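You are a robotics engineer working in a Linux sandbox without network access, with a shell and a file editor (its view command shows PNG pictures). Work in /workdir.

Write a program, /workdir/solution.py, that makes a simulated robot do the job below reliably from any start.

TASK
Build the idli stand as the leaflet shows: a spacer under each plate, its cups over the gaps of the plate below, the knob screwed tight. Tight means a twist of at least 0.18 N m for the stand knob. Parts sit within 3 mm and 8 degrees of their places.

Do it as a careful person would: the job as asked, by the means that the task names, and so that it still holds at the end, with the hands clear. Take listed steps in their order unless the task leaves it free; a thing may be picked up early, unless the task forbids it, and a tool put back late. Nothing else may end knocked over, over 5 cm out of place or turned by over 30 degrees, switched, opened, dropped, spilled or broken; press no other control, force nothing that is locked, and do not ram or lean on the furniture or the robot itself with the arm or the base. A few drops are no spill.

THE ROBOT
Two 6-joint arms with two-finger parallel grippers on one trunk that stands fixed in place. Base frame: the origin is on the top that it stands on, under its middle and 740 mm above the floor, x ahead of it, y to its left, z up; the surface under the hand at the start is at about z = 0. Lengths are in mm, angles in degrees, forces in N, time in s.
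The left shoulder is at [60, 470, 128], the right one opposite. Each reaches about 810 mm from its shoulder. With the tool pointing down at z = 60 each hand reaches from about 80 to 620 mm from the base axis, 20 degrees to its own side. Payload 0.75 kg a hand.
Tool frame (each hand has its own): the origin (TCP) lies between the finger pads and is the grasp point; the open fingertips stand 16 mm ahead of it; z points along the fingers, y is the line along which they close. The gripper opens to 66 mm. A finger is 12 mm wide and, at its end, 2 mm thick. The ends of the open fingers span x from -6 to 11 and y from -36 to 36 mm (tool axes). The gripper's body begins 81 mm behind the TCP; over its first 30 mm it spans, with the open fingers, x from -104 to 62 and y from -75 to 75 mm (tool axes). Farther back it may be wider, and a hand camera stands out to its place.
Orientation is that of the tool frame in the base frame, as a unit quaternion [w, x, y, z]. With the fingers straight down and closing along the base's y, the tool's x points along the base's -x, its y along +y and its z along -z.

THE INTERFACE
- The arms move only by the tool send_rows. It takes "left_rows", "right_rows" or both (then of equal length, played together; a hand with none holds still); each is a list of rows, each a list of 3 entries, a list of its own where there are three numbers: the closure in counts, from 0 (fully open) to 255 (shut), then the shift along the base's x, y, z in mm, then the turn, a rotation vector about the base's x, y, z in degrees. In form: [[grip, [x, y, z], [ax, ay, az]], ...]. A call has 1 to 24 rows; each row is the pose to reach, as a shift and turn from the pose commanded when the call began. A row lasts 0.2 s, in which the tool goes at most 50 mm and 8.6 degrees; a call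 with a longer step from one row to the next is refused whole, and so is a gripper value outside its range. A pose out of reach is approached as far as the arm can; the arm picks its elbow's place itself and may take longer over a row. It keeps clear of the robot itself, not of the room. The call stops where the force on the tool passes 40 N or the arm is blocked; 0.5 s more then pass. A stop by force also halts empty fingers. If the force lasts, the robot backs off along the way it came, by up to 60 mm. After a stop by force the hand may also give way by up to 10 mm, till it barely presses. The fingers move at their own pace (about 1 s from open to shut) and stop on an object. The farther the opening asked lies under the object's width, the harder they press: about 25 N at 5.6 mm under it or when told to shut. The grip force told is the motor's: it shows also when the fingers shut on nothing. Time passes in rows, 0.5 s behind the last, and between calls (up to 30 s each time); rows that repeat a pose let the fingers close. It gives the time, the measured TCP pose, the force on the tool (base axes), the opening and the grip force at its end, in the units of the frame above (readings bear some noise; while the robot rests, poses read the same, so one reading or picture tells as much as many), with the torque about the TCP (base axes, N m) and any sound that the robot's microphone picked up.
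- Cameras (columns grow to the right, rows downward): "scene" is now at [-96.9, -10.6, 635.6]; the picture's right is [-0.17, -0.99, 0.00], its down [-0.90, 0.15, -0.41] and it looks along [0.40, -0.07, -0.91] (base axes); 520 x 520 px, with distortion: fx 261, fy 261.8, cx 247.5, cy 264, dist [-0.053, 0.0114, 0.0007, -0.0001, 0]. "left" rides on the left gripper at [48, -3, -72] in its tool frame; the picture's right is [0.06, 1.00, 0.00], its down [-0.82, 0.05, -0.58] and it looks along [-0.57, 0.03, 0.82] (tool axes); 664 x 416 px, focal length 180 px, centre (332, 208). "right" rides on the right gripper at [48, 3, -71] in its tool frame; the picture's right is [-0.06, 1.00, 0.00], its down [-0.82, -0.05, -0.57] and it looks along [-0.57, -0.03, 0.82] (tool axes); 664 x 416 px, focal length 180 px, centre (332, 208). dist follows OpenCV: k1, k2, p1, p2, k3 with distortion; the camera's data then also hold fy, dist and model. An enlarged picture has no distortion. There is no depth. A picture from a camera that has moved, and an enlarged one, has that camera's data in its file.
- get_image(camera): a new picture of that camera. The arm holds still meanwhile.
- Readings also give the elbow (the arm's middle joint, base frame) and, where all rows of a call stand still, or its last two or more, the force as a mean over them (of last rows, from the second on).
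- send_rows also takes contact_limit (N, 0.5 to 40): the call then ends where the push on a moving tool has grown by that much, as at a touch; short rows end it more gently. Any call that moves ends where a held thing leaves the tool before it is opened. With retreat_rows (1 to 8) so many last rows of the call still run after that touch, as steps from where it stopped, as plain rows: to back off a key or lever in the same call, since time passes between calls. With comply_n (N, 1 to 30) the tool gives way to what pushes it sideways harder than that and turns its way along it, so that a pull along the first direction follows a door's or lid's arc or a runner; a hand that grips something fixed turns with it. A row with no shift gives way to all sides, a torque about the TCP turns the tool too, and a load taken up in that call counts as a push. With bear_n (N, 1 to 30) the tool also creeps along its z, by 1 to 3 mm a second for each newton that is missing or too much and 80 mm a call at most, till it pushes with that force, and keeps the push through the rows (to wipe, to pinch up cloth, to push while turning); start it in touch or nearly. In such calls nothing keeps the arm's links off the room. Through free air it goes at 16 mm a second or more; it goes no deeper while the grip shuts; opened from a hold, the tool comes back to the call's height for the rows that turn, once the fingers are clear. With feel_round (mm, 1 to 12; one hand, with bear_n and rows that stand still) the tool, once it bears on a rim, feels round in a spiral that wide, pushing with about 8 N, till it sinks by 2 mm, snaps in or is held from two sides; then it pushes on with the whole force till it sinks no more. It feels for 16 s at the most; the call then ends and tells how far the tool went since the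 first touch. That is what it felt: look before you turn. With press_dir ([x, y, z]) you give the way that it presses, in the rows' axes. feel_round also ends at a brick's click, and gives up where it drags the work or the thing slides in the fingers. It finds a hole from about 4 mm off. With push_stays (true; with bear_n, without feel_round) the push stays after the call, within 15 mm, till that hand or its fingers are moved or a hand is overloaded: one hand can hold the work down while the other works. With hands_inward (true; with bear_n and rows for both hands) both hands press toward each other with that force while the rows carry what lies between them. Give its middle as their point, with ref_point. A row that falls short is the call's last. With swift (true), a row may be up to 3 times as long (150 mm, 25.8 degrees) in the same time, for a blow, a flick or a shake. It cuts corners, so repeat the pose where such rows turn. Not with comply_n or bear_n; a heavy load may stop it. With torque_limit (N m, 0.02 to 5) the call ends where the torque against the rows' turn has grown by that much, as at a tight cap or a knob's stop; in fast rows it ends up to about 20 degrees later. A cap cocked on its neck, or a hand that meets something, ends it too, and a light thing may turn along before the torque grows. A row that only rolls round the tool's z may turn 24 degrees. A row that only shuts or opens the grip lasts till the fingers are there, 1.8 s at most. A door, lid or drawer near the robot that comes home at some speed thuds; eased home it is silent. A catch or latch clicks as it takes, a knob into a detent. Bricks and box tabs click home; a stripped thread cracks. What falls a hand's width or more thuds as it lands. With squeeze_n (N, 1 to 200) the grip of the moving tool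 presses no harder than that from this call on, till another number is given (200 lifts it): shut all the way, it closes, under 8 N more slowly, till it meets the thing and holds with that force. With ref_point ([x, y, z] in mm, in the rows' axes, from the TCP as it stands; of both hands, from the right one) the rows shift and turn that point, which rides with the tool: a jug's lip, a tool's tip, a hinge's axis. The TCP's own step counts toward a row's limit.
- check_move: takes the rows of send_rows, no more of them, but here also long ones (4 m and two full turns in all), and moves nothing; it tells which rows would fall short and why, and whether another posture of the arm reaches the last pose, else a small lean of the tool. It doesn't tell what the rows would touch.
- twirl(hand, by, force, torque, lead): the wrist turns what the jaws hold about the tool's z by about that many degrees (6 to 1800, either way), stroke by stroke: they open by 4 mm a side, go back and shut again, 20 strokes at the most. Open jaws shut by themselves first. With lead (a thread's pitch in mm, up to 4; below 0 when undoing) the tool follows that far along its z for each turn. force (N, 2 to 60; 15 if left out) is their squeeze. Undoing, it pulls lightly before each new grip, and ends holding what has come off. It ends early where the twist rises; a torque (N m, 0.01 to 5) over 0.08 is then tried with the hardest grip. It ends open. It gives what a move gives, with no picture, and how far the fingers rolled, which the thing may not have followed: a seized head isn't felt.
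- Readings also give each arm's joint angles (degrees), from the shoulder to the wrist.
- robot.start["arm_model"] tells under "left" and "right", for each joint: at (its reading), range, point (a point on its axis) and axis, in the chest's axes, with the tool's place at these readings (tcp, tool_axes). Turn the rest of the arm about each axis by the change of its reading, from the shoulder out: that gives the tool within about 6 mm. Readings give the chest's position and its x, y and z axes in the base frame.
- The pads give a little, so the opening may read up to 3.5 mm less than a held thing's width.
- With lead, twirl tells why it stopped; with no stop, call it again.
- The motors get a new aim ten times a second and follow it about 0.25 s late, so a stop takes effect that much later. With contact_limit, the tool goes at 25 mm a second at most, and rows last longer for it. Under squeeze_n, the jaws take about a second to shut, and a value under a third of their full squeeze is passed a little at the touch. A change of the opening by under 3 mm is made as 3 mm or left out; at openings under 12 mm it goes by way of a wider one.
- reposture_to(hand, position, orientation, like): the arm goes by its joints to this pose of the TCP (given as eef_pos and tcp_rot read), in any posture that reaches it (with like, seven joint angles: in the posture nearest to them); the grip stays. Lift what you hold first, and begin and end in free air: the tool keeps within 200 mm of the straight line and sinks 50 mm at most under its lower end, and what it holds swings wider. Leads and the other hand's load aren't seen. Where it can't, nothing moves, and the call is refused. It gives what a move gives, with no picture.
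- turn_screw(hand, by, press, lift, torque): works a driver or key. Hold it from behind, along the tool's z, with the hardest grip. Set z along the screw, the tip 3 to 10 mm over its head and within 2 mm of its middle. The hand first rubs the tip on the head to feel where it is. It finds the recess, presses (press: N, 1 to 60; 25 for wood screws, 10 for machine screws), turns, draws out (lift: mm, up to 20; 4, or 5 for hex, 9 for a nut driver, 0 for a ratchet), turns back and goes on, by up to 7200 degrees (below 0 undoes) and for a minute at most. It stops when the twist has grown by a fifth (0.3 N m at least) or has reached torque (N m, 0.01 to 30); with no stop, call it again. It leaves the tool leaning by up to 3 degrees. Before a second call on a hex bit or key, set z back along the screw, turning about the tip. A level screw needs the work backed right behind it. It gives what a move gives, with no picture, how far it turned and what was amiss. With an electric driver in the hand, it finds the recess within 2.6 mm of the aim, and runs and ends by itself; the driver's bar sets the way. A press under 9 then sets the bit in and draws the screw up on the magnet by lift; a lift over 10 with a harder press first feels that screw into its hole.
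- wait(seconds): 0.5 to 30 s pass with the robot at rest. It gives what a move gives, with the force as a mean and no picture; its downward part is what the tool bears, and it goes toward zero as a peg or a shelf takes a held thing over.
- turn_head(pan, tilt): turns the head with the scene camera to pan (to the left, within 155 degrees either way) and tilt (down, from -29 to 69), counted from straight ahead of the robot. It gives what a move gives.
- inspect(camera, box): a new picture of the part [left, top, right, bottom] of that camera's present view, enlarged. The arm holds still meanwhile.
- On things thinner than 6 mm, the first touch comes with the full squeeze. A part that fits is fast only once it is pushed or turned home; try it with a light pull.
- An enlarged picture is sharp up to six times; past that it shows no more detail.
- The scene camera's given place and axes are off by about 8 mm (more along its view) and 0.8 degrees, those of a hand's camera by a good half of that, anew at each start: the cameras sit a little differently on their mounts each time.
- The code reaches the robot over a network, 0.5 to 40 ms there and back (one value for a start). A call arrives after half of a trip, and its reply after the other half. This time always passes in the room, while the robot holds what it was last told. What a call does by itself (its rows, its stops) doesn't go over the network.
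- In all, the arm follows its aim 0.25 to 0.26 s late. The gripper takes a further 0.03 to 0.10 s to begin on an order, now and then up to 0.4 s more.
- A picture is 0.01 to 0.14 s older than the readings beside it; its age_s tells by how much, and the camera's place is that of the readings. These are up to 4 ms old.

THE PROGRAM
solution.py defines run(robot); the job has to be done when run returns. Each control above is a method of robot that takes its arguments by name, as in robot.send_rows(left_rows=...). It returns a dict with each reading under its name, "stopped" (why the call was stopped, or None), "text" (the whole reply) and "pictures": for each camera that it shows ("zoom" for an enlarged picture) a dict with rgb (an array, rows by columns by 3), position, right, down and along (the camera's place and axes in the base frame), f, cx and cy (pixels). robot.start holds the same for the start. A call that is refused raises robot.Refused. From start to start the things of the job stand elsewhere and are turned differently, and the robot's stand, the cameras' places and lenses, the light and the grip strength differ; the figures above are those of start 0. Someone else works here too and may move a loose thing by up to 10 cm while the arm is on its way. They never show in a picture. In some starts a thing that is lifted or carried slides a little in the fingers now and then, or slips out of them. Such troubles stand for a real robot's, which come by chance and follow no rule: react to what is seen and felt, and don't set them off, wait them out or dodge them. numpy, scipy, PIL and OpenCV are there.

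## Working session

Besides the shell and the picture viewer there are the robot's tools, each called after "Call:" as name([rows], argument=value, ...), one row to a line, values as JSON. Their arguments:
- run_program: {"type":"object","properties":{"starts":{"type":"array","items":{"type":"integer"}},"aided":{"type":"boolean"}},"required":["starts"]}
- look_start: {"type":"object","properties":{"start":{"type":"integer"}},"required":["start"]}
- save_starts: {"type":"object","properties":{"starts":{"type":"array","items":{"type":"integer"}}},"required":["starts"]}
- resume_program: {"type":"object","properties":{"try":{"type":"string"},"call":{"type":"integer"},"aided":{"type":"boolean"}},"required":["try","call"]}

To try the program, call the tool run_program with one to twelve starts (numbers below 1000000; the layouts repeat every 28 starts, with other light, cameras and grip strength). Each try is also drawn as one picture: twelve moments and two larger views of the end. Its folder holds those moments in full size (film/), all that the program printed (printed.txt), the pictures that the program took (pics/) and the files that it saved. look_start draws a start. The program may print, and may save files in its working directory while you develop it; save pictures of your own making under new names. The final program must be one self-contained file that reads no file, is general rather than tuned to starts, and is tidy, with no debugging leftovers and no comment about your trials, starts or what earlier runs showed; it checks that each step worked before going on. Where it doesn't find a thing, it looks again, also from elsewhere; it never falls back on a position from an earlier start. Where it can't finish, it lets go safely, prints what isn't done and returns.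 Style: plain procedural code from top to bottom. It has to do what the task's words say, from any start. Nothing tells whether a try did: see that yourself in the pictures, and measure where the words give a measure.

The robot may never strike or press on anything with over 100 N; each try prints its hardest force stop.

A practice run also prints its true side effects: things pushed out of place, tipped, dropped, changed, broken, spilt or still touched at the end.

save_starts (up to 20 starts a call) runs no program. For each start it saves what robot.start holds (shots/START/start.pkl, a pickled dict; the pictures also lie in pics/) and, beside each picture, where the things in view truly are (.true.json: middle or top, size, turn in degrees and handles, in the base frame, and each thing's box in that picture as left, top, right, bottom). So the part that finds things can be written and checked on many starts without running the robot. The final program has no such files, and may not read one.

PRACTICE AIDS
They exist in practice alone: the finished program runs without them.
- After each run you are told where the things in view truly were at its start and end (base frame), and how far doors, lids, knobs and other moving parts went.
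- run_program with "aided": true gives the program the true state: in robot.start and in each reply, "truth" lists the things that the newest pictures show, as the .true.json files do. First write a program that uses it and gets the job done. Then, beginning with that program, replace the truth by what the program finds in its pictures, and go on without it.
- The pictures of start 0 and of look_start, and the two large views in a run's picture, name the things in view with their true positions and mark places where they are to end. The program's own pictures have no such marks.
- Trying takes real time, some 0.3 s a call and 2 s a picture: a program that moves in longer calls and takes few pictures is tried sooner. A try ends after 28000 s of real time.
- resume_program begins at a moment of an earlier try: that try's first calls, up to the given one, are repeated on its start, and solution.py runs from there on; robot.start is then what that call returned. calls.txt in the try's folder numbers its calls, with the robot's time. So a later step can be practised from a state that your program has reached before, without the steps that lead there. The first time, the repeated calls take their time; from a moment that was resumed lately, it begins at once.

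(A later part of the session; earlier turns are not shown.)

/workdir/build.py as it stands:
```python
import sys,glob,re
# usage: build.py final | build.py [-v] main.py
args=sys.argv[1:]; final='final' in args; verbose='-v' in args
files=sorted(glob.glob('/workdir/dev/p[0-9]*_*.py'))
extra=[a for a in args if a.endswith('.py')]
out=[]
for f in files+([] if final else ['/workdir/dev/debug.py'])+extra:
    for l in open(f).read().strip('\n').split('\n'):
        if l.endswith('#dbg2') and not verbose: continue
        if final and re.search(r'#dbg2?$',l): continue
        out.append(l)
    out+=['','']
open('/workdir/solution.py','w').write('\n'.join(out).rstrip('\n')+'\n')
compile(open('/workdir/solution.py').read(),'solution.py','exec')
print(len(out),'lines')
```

```bash
cd /workdir && python3 build.py final && awk 'length>115' solution.py | wc -l && sed -n 1,620p solution.py
```

```text
1802 lines
0
"""Build the idli stand: spacer and plate three times over, then the knob, screwed tight.

The parts are found by fitting their edges in the pictures. The plates, seen both by the scene
camera and by a hand's camera, tell that arm's errors. Each part is measured again before it is
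gripped and while it is held, is fed onto the rod, and is then checked on the stand. After any
trouble the hands are freed and the table is surveyed anew.

Lengths are in mm, angles in degrees, poses are 4 x 4 matrices.
"""

import cv2
import numpy as np
from scipy.optimize import least_squares
from scipy.spatial.transform import Rotation


# The parts. A plate's origin is the middle of its flat upper face.
PLATE_RADIUS = 86.0
PLATE_REST = 12.0           # upper face of a plate that lies on the table
BASE_REST = 30.0            # upper face of the base's own plate
HUB_RADIUS, HUB_TOP, HUB_BOTTOM = 11.0, 14.0, -4.0
ROD_RADIUS = 4.0
ROD_TOP = 129.0             # over the base's plate
STOREY = 34.0               # from one plate of the stand to the next
SPACER_RADIUS, SPACER_HEIGHT = 9.0, 16.0
KNOB_RADIUS, KNOB_NECK_RADIUS = 15.9, 9.9
KNOB_NECK, KNOB_RIM, KNOB_HEIGHT = 19.0, 30.2, 33.0     # where its neck, its fluted rim and its dome end
KNOB_SEAT = 3 * STOREY + HUB_TOP    # over the base's plate

LEAFLET_HEIGHT, LEAFLET_LEAN = 265.0, 24.0
CARRY_HEIGHT = 185.0        # of a carried part's origin, clear of the rod

# The corners of a fingertip in the tool frame.
TIP_NEAR, TIP_FAR, TIP_AHEAD = 8.6, -1.7, 16.0


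class Trouble(Exception):
    """A step that didn't work."""


# ---------------------------------------------------------------- geometry

UP = np.array([0.0, 0.0, 1.0])


def turn(vector):
    """Rotation matrix of a rotation vector in degrees."""
    return cv2.Rodrigues(np.radians(np.asarray(vector, float)))[0]


def about_z(angle):
    return turn([0, 0, angle])


def about_y(angle):
    return turn([0, angle, 0])


def turn_vector(matrix):
    return Rotation.from_matrix(matrix).as_rotvec(degrees=True)


def frame(rotation=None, position=(0, 0, 0)):
    pose = np.eye(4)
    if rotation is not None:
        pose[:3, :3] = rotation
    pose[:3, 3] = position
    return pose


def inverse(pose):
    return frame(pose[:3, :3].T, -pose[:3, :3].T @ pose[:3, 3])


def apply(pose, points):
    return np.asarray(points, float) @ pose[:3, :3].T + pose[:3, 3]


def shifted(pose, shift):
    return frame(pose[:3, :3], pose[:3, 3] + shift)


def nudged(pose, step):
    """The pose shifted by step[:3] and turned about its own origin by step[3:]."""
    return frame(turn(step[3:]) @ pose[:3, :3], pose[:3, 3] + step[:3])


def difference(pose, start):
    """The step that nudges start into pose."""
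    return np.r_[pose[:3, 3] - start[:3, 3], turn_vector(pose[:3, :3] @ start[:3, :3].T)]


def upright(position, yaw=0.0):
    return frame(about_z(yaw), position)


def yaw_of(pose):
    return np.degrees(np.arctan2(pose[1, 0] - pose[0, 1], pose[0, 0] + pose[1, 1]))


def wrap(angle, period=360.0):
    return (angle + period / 2) % period - period / 2


def unit(vector):
    return vector / np.linalg.norm(vector, axis=-1, keepdims=True)


def heading(angle):
    return np.array([np.cos(np.radians(angle)), np.sin(np.radians(angle)), 0.0])


def align(a, b):
    """The smallest rotation that takes direction a to direction b."""
    axis = np.cross(a, b)
    size = np.linalg.norm(axis)
    return turn(axis / max(size, 1e-12) * np.degrees(np.arctan2(size, np.dot(a, b))))


def angle_between(a, b):
    return np.degrees(np.arctan2(np.linalg.norm(np.cross(a, b)), np.dot(a, b)))


def distance(a, b):
    """Distance of two points as seen from above."""
    return float(np.hypot(a[0] - b[0], a[1] - b[1]))


# ---------------------------------------------------------------- pictures and edge models

def make_view(picture):
    """A picture with its lens and with the camera's pose as the robot tells it."""
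    axes = np.array([picture["right"], picture["down"], picture["along"]], float).T
    u, _, vt = np.linalg.svd(axes)
    rgb = np.asarray(picture["rgb"], np.float32)
    return {"rgb": rgb, "f": float(picture["f"]),
            "centre": np.array([picture["cx"], picture["cy"]]) - 0.5,
            "told": frame(u @ vt, picture["position"])}


def project(view, points):
    """Pixels of points that are given in the camera's frame."""
    points = np.asarray(points, float)
    return view["centre"] + view["f"] * points[..., :2] / np.maximum(points[..., 2:], 1e-3)


def inside(view, pixels, margin=2):
    height, width = view["rgb"].shape[:2]
    return np.all((pixels >= margin) & (pixels <= np.array([width, height]) - 1 - margin), -1)


def sample(image, pixels):
    pixels = np.asarray(pixels, np.float32)
    return cv2.remap(image, pixels[..., 0], pixels[..., 1], cv2.INTER_LINEAR,
                     borderMode=cv2.BORDER_REPLICATE)


def slopes(view, blur):
    """Colour gradients of the picture along its columns and rows."""
    key = ("slopes", round(blur, 1))
    if key not in view:
        soft = cv2.GaussianBlur(view["rgb"], (0, 0), key[1])
        view[key] = [cv2.Scharr(soft, cv2.CV_32F, *axis) / 100 for axis in ((1, 0), (0, 1))]
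    return view[key]


def circle(centre, radius, count, weight=1.0, hole=0):
    """Edge points of a level circle: rows of place, tangent, weight and hole number.

    A hole is dark inside, and as glare changes its apparent size only its middle counts.
    The number -1 marks the outline of something dark.
    """
    angles = (np.arange(count) + 0.5) * 2 * np.pi / count
    out = np.stack([np.cos(angles), np.sin(angles), 0 * angles], 1)
    return np.c_[centre + radius * out, np.cross(UP, out),
                 np.full(count, weight), np.full(count, hole)]


def edge_normals(view, pose, edges):
    points = apply(pose, edges[:, :3])
    pixels = project(view, points)
    along = unit(project(view, points + 0.01 * edges[:, 3:6] @ pose[:3, :3].T) - pixels + 1e-12)
    return pixels, np.stack([-along[:, 1], along[:, 0]], 1), points[:, 2] > 5


def find_edges(view, pose, edges, reach):
    """For each model point the picture's edge within reach (pixels) along its normal.

    Gives the edges' pixels and normals, which were found, how clear they are and which lie in view.
    """
    pixels, normals, ahead = edge_normals(view, pose, edges)
    steps = np.linspace(-reach, reach, 25)
    spots = pixels[:, None] + steps[None, :, None] * normals[:, None]
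    gx, gy = (sample(image, spots) for image in slopes(view, float(np.clip(reach / 5, 0.6, 2.5))))
    across = gx * normals[:, None, :1] + gy * normals[:, None, 1:]
    aside = gy * normals[:, None, :1] - gx * normals[:, None, 1:]
    strength = np.linalg.norm(across, axis=2)
    good = (strength > 1.5 * np.linalg.norm(aside, axis=2)) & (strength > 0.35)
    good &= (edges[:, 7:8] == 0) | (across.sum(2) > 0)
    good[:, 1:-1] &= (strength[:, 1:-1] >= strength[:, :-2]) & (strength[:, 1:-1] > strength[:, 2:])
    good[:, [0, -1]] = False
    merit = good * np.sqrt(strength) * (1 - 0.7 * (steps / reach) ** 2)
    best = np.clip(merit.argmax(1), 1, len(steps) - 2)
    rows = np.arange(len(best))
    low, mid, high = (strength[rows, best + k] for k in (-1, 0, 1))
    offset = steps[best] + (steps[1] - steps[0]) * (high - low) / (2 * (2 * mid - low - high) + 1e-9)
    seen = ahead & inside(view, pixels)
    found = seen & (merit.max(1) > 0)
    hole = np.maximum(edges[:, 7], 0).astype(int)
    count = np.bincount(hole, found)
    offset -= (hole > 0) * (np.bincount(hole, offset * found) / np.maximum(count, 1))[hole]
    found &= (hole == 0) | (count >= 0.8 * np.bincount(hole))[hole]
    return pixels + (offset * found)[:, None] * normals, normals, found, np.minimum(mid / 2, 1), seen


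def fit_edges(view, pose, model, reaches, slack):
    """Refine an object's pose in the camera's frame so that its edges meet the picture's.

    model is an array of edge points or a function of the pose that gives one, reaches are
    the search widths in mm, slack is how far (mm, degrees) the pose may stray from the guess.
    """
    guess = pose
    prior = 1 / np.repeat(np.asarray(slack, float), 3)
    for reach in reaches:
        edges = model(pose) if callable(model) else model
        scale = view["f"] / max(pose[2, 3], 30)
        reach = max(reach * scale, 1.3)
        targets, normals, found, clear, seen = find_edges(view, pose, edges, reach)
        width = max(reach / 4, 0.3)
        for _ in range(4):
            points = apply(pose, edges[:, :3])
            error = ((targets - project(view, points)) * normals).sum(1)
            depth = np.maximum(points[:, 2:], 5)
            pull = np.c_[normals, -(normals * points[:, :2]).sum(1) / depth[:, 0]] * view["f"] / depth
            jacobian = np.c_[pull, np.radians(np.cross(points - pose[:3, 3], pull))]
            weight = found * clear * edges[:, 6] / (1 + (error / width) ** 2) ** 2 / (2 * width) ** 2
            information = jacobian.T @ (jacobian * weight[:, None]) + np.diag(prior ** 2)
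            pose = nudged(pose, np.linalg.solve(
                information, jacobian.T @ (weight * error) - prior ** 2 * difference(pose, guess)))
    hit = found * np.exp(-(error / (1.5 * width)) ** 2)
    return {"pose": pose, "hit": hit, "seen": seen, "score": float(hit @ edges[:, 6] / edges[:, 6].sum())}


def rectify(view, pose, half, step):
    """The picture as it lies on the plane z = 0 of pose, half mm to each side."""
    axis = np.arange(-round(half / step), round(half / step) + 1) * step
    x, y = np.meshgrid(axis, axis)
    points = apply(pose, np.stack([x, y, 0 * x], -1))
    pixels = project(view, points)
    blur = max(0.4 * step * view["f"] / max(pose[2, 3], 30), 0.3)
    image = sample(cv2.GaussianBlur(view["rgb"], (0, 0), blur), pixels)
    return image, inside(view, pixels, 1) & (points[..., 2] > 5)


def edge_field(image, valid, blur):
    """Edge directions (as doubled angles) with their strength levelled out."""
    tone = 40 * np.log(image + 25)
    gx, gy = (cv2.Scharr(tone, cv2.CV_32F, *axis) / 32 for axis in ((1, 0), (0, 1)))
    xx, yy, xy = (gx * gx).sum(2), (gy * gy).sum(2), (gx * gy).sum(2)
    gain = valid / (cv2.GaussianBlur(xx + yy, (0, 0), 1.2) + 3)
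    field = np.stack([(xx - yy) * gain, 2 * xy * gain], -1).astype(np.float32)
    return cv2.GaussianBlur(field, (0, 0), blur)


def search_edges(view, poses, edges, spread, step, yaws, sizes):
    """Coarse search round each of the poses; gives the best places, the best first."""
    radius = int(np.ceil(np.hypot(edges[:, 0], edges[:, 1]).max() * max(sizes) / step)) + 1
    stencils = []
    for yaw in yaws:
        points, along = (edges[:, k:k + 3] @ about_z(yaw).T for k in (0, 3))
        marks = np.stack([along[:, 1] ** 2 - along[:, 0] ** 2, -2 * along[:, 0] * along[:, 1]], 1)
        for size in sizes:
            stencil = np.zeros((2 * radius + 1, 2 * radius + 1, 2), np.float32)
            cells = np.round(points[:, :2] * size / step).astype(int) + radius
            np.add.at(stencil, (cells[:, 1], cells[:, 0]), marks * edges[:, 6:7] / edges[:, 6].sum())
            stencils.append((yaw, size, stencil))
    places = []
    for pose in poses:
        field = edge_field(*rectify(view, pose, radius * step + spread, step), 0.9)
        for yaw, size, stencil in stencils:
            scores = cv2.matchTemplate(field, stencil, cv2.TM_CCORR)
            _, score, _, cell = cv2.minMaxLoc(scores)
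            offset = (np.array(cell) - (len(scores) - 1) / 2) * step
            place = pose @ upright([*offset, 0], yaw)
            place[:3, 3] /= size
            places.append((score, place))
    return [place for _, place in sorted(places, key=lambda item: -item[0])]


# ---------------------------------------------------------------- plates

HOLES = [radius * heading(45 + 90 * k + side)
         for k in range(4) for radius, side in ((61, 0), (72, -6), (72, 6))]
HOLE_EDGES = np.vstack([circle(place, 1.8, 10, 1.5, k + 1) for k, place in enumerate(HOLES)])
CUP_EDGES = np.vstack([circle(51.03 * heading(90 * k), 29.3, 60, 0.6) for k in range(4)])
RIM_EDGES = circle(1.6 * UP, 86.1, 150, 0.4)
OUTLINE_EDGES = np.vstack([CUP_EDGES, RIM_EDGES])
PLATE_EDGES = np.vstack([HOLE_EDGES, OUTLINE_EDGES])


def refine_plate(view, pose):
    """Fit a plate, and count its holes and the share of its cups' rims that show beside the fingers."""
    pose = fit_edges(view, pose, OUTLINE_EDGES, (4, 3, 2), (30, 8))["pose"]
    fit = fit_edges(view, pose, PLATE_EDGES, (2, 1.5, 1, 0.8, 0.8), (30, 8))
    greys = sample(view["rgb"], project(view, apply(fit["pose"], PLATE_EDGES[:, :3]))[None])[0].mean(1)
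    in_sight = fit["seen"] & (greys > 0.42 * np.median(greys))
    holes, cups, _ = np.split(np.c_[fit["hit"], in_sight], np.cumsum([len(HOLE_EDGES), len(CUP_EDGES)]))
    fit["holes"] = int((holes[:, 0].reshape(12, -1).mean(1) > 0.45).sum())
    fit["cups"] = cups.prod(1).sum() / max(cups[:, 1].sum(), 0.55 * len(cups))
    return fit


def find_plate(view, guess, spread=12, yaw_spread=12, lean=0, depth=0.06):
    """A plate's pose in the camera's frame near guess, or None where none shows."""
    leans = [(0, 0)] + [lean * heading(angle)[:2] for angle in range(0, 360, 60) if lean]
    poses = [guess @ frame(turn([x, y, 0])) for x, y in leans]
    yaws = np.arange(-round(yaw_spread / 4), round(yaw_spread / 4) + 1) * 4
    sizes = 1.03 ** np.arange(-round(depth / 0.03), round(depth / 0.03) + 1)
    best = None
    for place in search_edges(view, poses, PLATE_EDGES, spread, 2.0, yaws, sizes)[:6]:
        fit = refine_plate(view, place)
        if best is None or fit["score"] > best["score"]:
            best = fit
        if best["holes"] >= 8 and best["score"] > 0.45:
            break
    best = max(best, refine_plate(view, best["pose"]), key=lambda fit: fit["score"])
    return best if best["cups"] + 0.02 * best["holes"] > 0.49 else None


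# ---------------------------------------------------------------- fingers, spacers and the knob

def line(start, end, count, weight=1.0):
    """Edge points of a straight line; the thing lies to its left in the picture."""
    start, end = np.asarray(start, float), np.asarray(end, float)
    points = start + np.linspace(0.1, 0.9, count)[:, None] * (end - start)
    return np.c_[points, np.tile(unit(end - start), (count, 1)), np.full(count, weight), np.zeros(count)]


def finger_edges():
    """Outline of the open fingertips in the tool frame."""
    near, far = np.array([TIP_NEAR, 33, TIP_AHEAD]), np.array([TIP_FAR, 33, TIP_AHEAD])
    strokes = [(near + [3.1, 3.66, -12], near + [0, 0.73, 0], 16), (near, far, 12),
               (far, far + [-4.07, 0, -24], 20)]
    mirror = np.array([1, -1, 1])
    return np.vstack([line(a, b, n) for a, b, n in strokes]
                     + [line(b * mirror, a * mirror, n) for a, b, n in strokes])


def cylinder_outline(pose, radius, low, high, weight=1.0, ends=(True, True)):
    """Outline of a cylinder along z, as the camera sees it."""
    eye = inverse(pose)[:3, 3]
    parts = []
    for height, outward, wanted in ((low, -1, ends[0]), (high, 1, ends[1])):
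        ring = circle(height * UP, radius, 48, weight)
        side_shows = ring[:, :2] @ eye[:2] > radius ** 2
        face_shows = (eye[2] - height) * outward > 0
        ring[:, 3:6] *= 1 if eye[2] > height else -1
        parts.append(ring[wanted & (side_shows != face_shows)])
    if np.hypot(*eye[:2]) > radius:
        toward = np.degrees(np.arctan2(eye[1], eye[0]))
        half = np.degrees(np.arccos(radius / np.hypot(*eye[:2])))
        right, left = radius * heading(toward + half), radius * heading(toward - half)
        parts += [line(right + low * UP, right + high * UP, 14, weight),
                  line(left + high * UP, left + low * UP, 14, weight)]
    return np.vstack(parts)


def uncovered(pose, edges, radius, low, high):
    """Those edge points that the camera doesn't see in line with a cylinder along z."""
    sights = unit(inverse(pose)[:3, 3] - edges[:, :3])
    x, y, z = (edges[:, :3] + np.arange(-40, 41)[:, None, None] * sights).T
    return edges[~((np.hypot(x, y) < radius) & (z > low) & (z < high)).any(1)]


def knob_edges(pose):
    """Outline of the knob, and its bore where that shows; its origin is the middle of the neck's end."""
    neck = cylinder_outline(pose, KNOB_NECK_RADIUS, 0, KNOB_NECK - 2, 1.0, (True, False))
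    head = cylinder_outline(pose, KNOB_RADIUS, KNOB_NECK, KNOB_RIM, 0.5)
    head[abs(head[:, 5]) > 0.5, 6] = 0.15
    parts = [uncovered(pose, neck, KNOB_RADIUS + 0.5, KNOB_NECK, KNOB_RIM + 1),
             uncovered(pose, head, KNOB_NECK_RADIUS + 0.5, 0, KNOB_NECK)]
    if unit(inverse(pose)[:3, 3])[2] < -0.5:
        parts.append(circle(0 * UP, ROD_RADIUS, 24, 0.6) * [1, 1, 1, -1, -1, -1, 1, 1])
    edges = np.vstack(parts)
    edges[:, 7] = -1
    return edges


def outline_contrast(view, pose, edges, shifts):
    """For each shift of the pose, how much darker the picture is inside the outline than outside."""
    _, normals, _ = edge_normals(view, pose, edges)
    points = apply(pose, edges[:, :3])
    scale = view["f"] / points[:, 2].mean()
    tone = np.log(cv2.GaussianBlur(view["rgb"].mean(2), (0, 0), max(0.4 * scale, 0.5)) + 15)
    pixels = project(view, points + shifts[:, None])
    inner, outer = (sample(tone, pixels + side * scale * normals) for side in (-1, 1))
    return (np.clip(outer - inner, -0.6, 0.6) * inside(view, pixels)) @ edges[:, 6] / edges[:, 6].sum()


def search_dark(view, pose, edges, across, along):
    """Shift pose, across and along the sight, till the outline best encloses something black."""
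    axes = align(UP, unit(apply(pose, edges[:, :3]).mean(0)))
    shifts = np.mgrid[-across:across + 1, -across:across + 1, -along:along + 1:2].reshape(3, -1).T @ axes.T
    return shifted(pose, shifts[outline_contrast(view, pose, edges, shifts).argmax()])


def find_fingers(view, guess):
    """The tool's pose in the frame of its camera, from the open fingertips."""
    edges = finger_edges()
    pose = search_dark(view, guess, edges, 12, 20)
    fit = fit_edges(view, pose, edges, (2, 1.5, 1, 0.6, 0.4), (20, 0.3))
    return fit if fit["score"] > 0.5 else None


def find_knob(view, guess, spread=15, lean=2.0):
    """The knob's pose in the camera's frame near guess, or None."""
    pose = search_dark(view, guess, knob_edges(guess), spread, max(spread - 5, 0))
    fit = fit_edges(view, pose, knob_edges, (3, 2, 1.5, 1, 1, 0.8), (spread / 5, lean))
    fit["score"] = outline_contrast(view, fit["pose"], knob_edges(fit["pose"]), np.zeros((1, 3)))[0]
    return fit if fit["score"] > 0.22 else None


FACE_EDGES = np.vstack([circle(SPACER_HEIGHT * UP, 8.55, 60), circle(SPACER_HEIGHT * UP, 5.65, 40)])


def spacer_edges(pose):
    """Top face, bore and outline of a spacer; its origin is the middle of its underside."""
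    eye = inverse(pose)[:3, 3]
    if eye[2] < SPACER_HEIGHT + 0.15 * np.hypot(*eye[:2]):
        return cylinder_outline(pose, SPACER_RADIUS, 0.2, SPACER_HEIGHT - 0.2)
    bore = circle((SPACER_HEIGHT - 1.15) * UP, 4.5, 32, 0.7)
    rise = eye - bore[:, :3]
    clear = np.linalg.norm(bore[:, :2] + rise[:, :2] * 1.15 / rise[:, 2:], axis=1) < 5.4
    shoulder = circle((SPACER_HEIGHT - 0.45) * UP, 9.0, 60, 0.5)
    near = shoulder[:, :2] @ unit(eye[:2]) > -2
    return np.vstack([FACE_EDGES, bore[clear], shoulder[near],
                      cylinder_outline(pose, 9.0, 0.45, SPACER_HEIGHT - 0.45, 0.5, (True, False))])


def find_spacer(view, guess, spread=12, depth=0.12, lean=2.0):
    """A spacer's pose in the camera's frame near guess, or None."""
    top = frame(position=SPACER_HEIGHT * UP)
    tilts = [(0, 0)] + [1.5 * lean * heading(angle)[:2] for angle in range(0, 360, 60) if lean > 3]
    poses = [guess @ top @ frame(turn([x, y, 0])) for x, y in tilts]
    sizes = 1.025 ** np.arange(-round(depth / 0.025), round(depth / 0.025) + 1)
    places = search_edges(view, poses, FACE_EDGES, spread, 0.35, [0], sizes)
    fits = [fit_edges(view, place @ inverse(top), spacer_edges, (0.6, 0.4, 0.3, 0.2, 0.2), (10, lean))
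            for place in places[:7]]
    fit = max(fits, key=lambda each: each["score"])
    return fit if fit["score"] > 0.4 else None


def bore_contrast(view, pose):
    """How clearly the dark gap between the rod and a bore shows at a pose in the camera's frame."""
    tone = np.log(view["rgb"].mean(2) + 10)
    x, y, _ = inverse(pose)[:3, 3]
    outward = np.array([heading(np.degrees(np.arctan2(y, x)) + angle) for angle in range(-120, 121, 10)])
    shifts = np.mgrid[-1.5:2:0.5, -1.5:2:0.5, 0:1].reshape(3, -1, 1).transpose(1, 2, 0)
    rings = [sample(tone, project(view, apply(pose, radius * outward + shifts)))
             for radius in (3.8, 4.4, 5.0, 6.8, 7.6)]
    gap, face = np.min(rings[:3], 0), np.min(rings[3:], 0)
    return np.clip(face - gap, -0.3, 0.6).mean(1).max()


# ---------------------------------------------------------------- spacers and knobs that may have fallen over

RIMS = {"spacer": [(SPACER_RADIUS, 0), (SPACER_RADIUS, SPACER_HEIGHT)],
        "knob": [(KNOB_NECK_RADIUS, 0), (KNOB_RADIUS, KNOB_NECK), (KNOB_RADIUS, KNOB_RIM), (8, KNOB_HEIGHT)]}
TILTS = {"spacer": (0, 90), "knob": (0, 72, 180)}       # at which they come to rest


def resting(kind, tilt):
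    """The pose of a spacer or knob that rests on the table over the origin, its top tilted toward x."""
    rotation = about_y(tilt)
    rise = max(radius * abs(rotation[2, 0]) - z * rotation[2, 2] for radius, z in RIMS[kind])
    return frame(rotation, [-rotation[0, 2] * RIMS[kind][-1][1] / 2, 0, rise])


def edge_match(view, pose, edges, shifts):
    """For each shift of the pose, how well the picture's edges and shading run along the model's lines."""
    if "field" not in view:
        halved = cv2.resize(view["rgb"], None, fx=0.5, fy=0.5, interpolation=cv2.INTER_AREA)
        view["field"] = edge_field(halved, 1, 0.9)
    x, y = edge_normals(view, pose, edges)[1].T
    field = sample(view["field"], project(view, apply(pose, edges[:, :3]) + shifts[:, None]) / 2 - 0.25)
    return (field[..., 0] * (x * x - y * y) + field[..., 1] * 2 * x * y) @ edges[:, 6] / edges[:, 6].sum()


def shaded_spacer(pose):
    """A spacer's edges, and lines along the side that shows, as its shading runs."""
    x, y, _ = inverse(pose)[:3, 3]
    feet = [SPACER_RADIUS * heading(np.degrees(np.arctan2(y, x)) + angle) for angle in range(-50, 51, 20)]
    return np.vstack([spacer_edges(pose)] + [line(foot, foot + SPACER_HEIGHT * UP, 8, 0.5) for foot in feet])


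def find_resting(view, guess, kind, spread):
    """A spacer or knob near guess, or None: its tilt, and its place on the table, with x toward its top."""
    model, measure, least = {"spacer": (shaded_spacer, edge_match, 0.4),
                             "knob": (knob_edges, outline_contrast, 0.24)}[kind]

    def best_of(tilt, centre, yaws, reach, step):
        offsets = np.mgrid[-reach:reach + 0.1:step, -reach:reach + 0.1:step, 0:1].reshape(3, -1).T
        shifts, fits = offsets @ centre[:3, :3].T, []
        for yaw in yaws if tilt % 180 else [0]:
            place = centre @ frame(about_z(yaw))
            pose = place @ resting(kind, tilt)
            scores = measure(view, pose, model(pose), shifts)
            fits.append({"score": scores.max(), "pose": shifted(place, shifts[scores.argmax()]), "tilt": tilt})
        return max(fits, key=lambda fit: fit["score"])

    rough = [best_of(tilt, guess, range(0, 360, 15), spread, 1.0) for tilt in TILTS[kind]]
    fits = [best_of(fit["tilt"], fit["pose"], range(-9, 10, 3), 1.5, 0.5) for fit in rough]
    best = max(fits, key=lambda fit: fit["score"])
    return best if best["score"] > least else None


# ---------------------------------------------------------------- a map of the table

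MAP_CORNER, MAP_SIZE, MAP_STEP = np.array([-110.0, -600.0]), (435, 600), 2.0


def map_place(cell):
    """The point of the map's plane at a cell (row, column)."""
    flat = MAP_CORNER + MAP_STEP * np.asarray(cell, float)
    return np.concatenate([flat, np.full_like(flat[..., :1], PLATE_REST)], -1)


MAP_POINTS = map_place(np.stack(np.meshgrid(*map(np.arange, MAP_SIZE), indexing="ij"), -1))


def on_map(mask, place, margin=20):
    """Whether a mask of the map's cells covers a place, or something near it."""
    return mask[np.linalg.norm(MAP_POINTS[..., :2] - place[:2], axis=-1) < margin].any()


def table_map(views, height=PLATE_REST):
    """The level plane at this height as from above, which cells were seen, and which aren't bare."""
    image, finest = np.zeros((*MAP_SIZE, 3), np.float32), np.zeros(MAP_SIZE)
    for view in views:
        local = apply(inverse(view["pose"]), MAP_POINTS + (height - PLATE_REST) * UP)
        pixels = project(view, local)
        fineness = view["f"] / np.linalg.norm(local, axis=-1) * inside(view, pixels)
        better = fineness > finest
        image[better] = sample(cv2.GaussianBlur(view["rgb"], (0, 0), 0.8), pixels)[better]
        finest[better] = fineness[better]
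    seen = finest > 0
    tone = np.log(image + 8)
    light = tone.mean(2)
    hue = tone - light[..., None]
    middle = seen & (abs(MAP_POINTS[..., 0] - 300) < 280) & (abs(MAP_POINTS[..., 1]) < 400)
    hues = hue[middle if middle.any() else seen]
    colourful = np.linalg.norm(hues, axis=1)
    table_hue = np.median(hues[colourful >= np.percentile(colourful, 35)], 0)
    likeness = hue @ table_hue / (table_hue @ table_hue)
    bare = (seen & (likeness > 0.7)).astype(np.float32)
    around = ((cv2.blur(light * bare, (41, 41)) + 0.01 * np.median(light[bare > 0]))
              / (cv2.blur(bare, (41, 41)) + 0.01))
    brightness = np.exp(light - around)
    return {"image": image, "seen": seen, "brightness": brightness,
            "taken": seen & ((likeness < 0.6) | (brightness < 0.55))}


def rims_on_map(chart):
    """Places where the map shows a round rim of a plate's size, the clearest first."""
    field = edge_field(chart["image"], cv2.erode(chart["seen"].astype(np.uint8), np.ones((5, 5))), 1.3)
    half = 48
    row, column = np.mgrid[-half:half + 1, -half:half + 1]
    ring = abs(np.hypot(row, column) * MAP_STEP - PLATE_RADIUS - 1) < 2
    angle = 2 * np.arctan2(row, column)
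    stencil = np.stack([np.cos(angle) * ring, np.sin(angle) * ring], -1) / ring.sum()
    padded = np.pad(field, ((half, half), (half, half), (0, 0)))
    scores = cv2.matchTemplate(padded, stencil.astype(np.float32), cv2.TM_CCORR)
    places = []
    while scores.max() > 0.15 and len(places) < 7:
        place = map_place(np.unravel_index(scores.argmax(), MAP_SIZE))
        scores[np.linalg.norm(MAP_POINTS - place, axis=-1) < 60] = 0
        places.append(place)
    return places


def leaflet_on_map(chart):
    """The ends of the leaflet's front foot (left, right), or None."""
    white = (chart["taken"] & (chart["brightness"] > 1.25)).astype(np.uint8)
    white = cv2.morphologyEx(white, cv2.MORPH_CLOSE, np.ones((5, 5)))
    outlines = cv2.findContours(cv2.morphologyEx(white, cv2.MORPH_OPEN, np.ones((7, 7))),
                                cv2.RETR_EXTERNAL, cv2.CHAIN_APPROX_NONE)[0]
    feet = []
    for outline in outlines:
        corners = map_place(cv2.approxPolyDP(outline, 4, True)[:, 0, ::-1])
        for a, b in zip(corners, np.roll(corners, -1, 0)):
            if 250 < distance(a, b) < 480 and abs(a[1] - b[1]) > 2 * abs(a[0] - b[0]):
                feet.append(np.array([a, b] if a[1] > b[1] else [b, a]))
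    return min(feet, key=lambda foot: foot[:, 0].sum(), default=None)


def specks_on_map(chart, covered):
    """Small things on the map as (kind, place), the likeliest first."""
    taken = cv2.morphologyEx((chart["taken"] & ~covered).astype(np.uint8), cv2.MORPH_CLOSE, np.ones((3, 3)))
    count, labels, stats, centres = cv2.connectedComponentsWithStats(taken)
    specks = []
    for label in range(1, count):
        area, length = stats[label, 4] * MAP_STEP ** 2, stats[label, 2:4].max() * MAP_STEP
        if not (80 < area < 2600 and 10 < length < 85):
            continue
        cells = (labels == label).astype(np.uint8)
        halo = cv2.dilate(cells, np.ones((11, 11))) > cv2.dilate(cells, np.ones((3, 3)))
        alone = 1 - (chart["taken"] | ~chart["seen"])[halo].mean()
        black = np.median(chart["brightness"][cells > 0]) < 0.65 and area > 600
        misfit = abs(np.log(area / (1200 if black else 280)))
        if alone > 0.5 and misfit < 1.1:
            specks.append((misfit - 3 * alone, "knob" if black else "spacer", map_place(centres[label, ::-1])))
    return [speck[1:] for speck in sorted(specks, key=lambda speck: speck[0])]


# ---------------------------------------------------------------- the arms

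UPPER_ARM, FOREARM, HAND = 305.9, 300.0, 200.0
WAIST_LIMIT = 75.0          # toward the robot's middle
FRICTION = np.array([0.28, 0.62, 0.48, 0.13, 0.12, 0.3])    # how far each joint trails its command
SLACK = np.array([0.09, 0.12, 0.1, 0.1, 0.05, 0.3])        # errors not worth setting a joint going for
```

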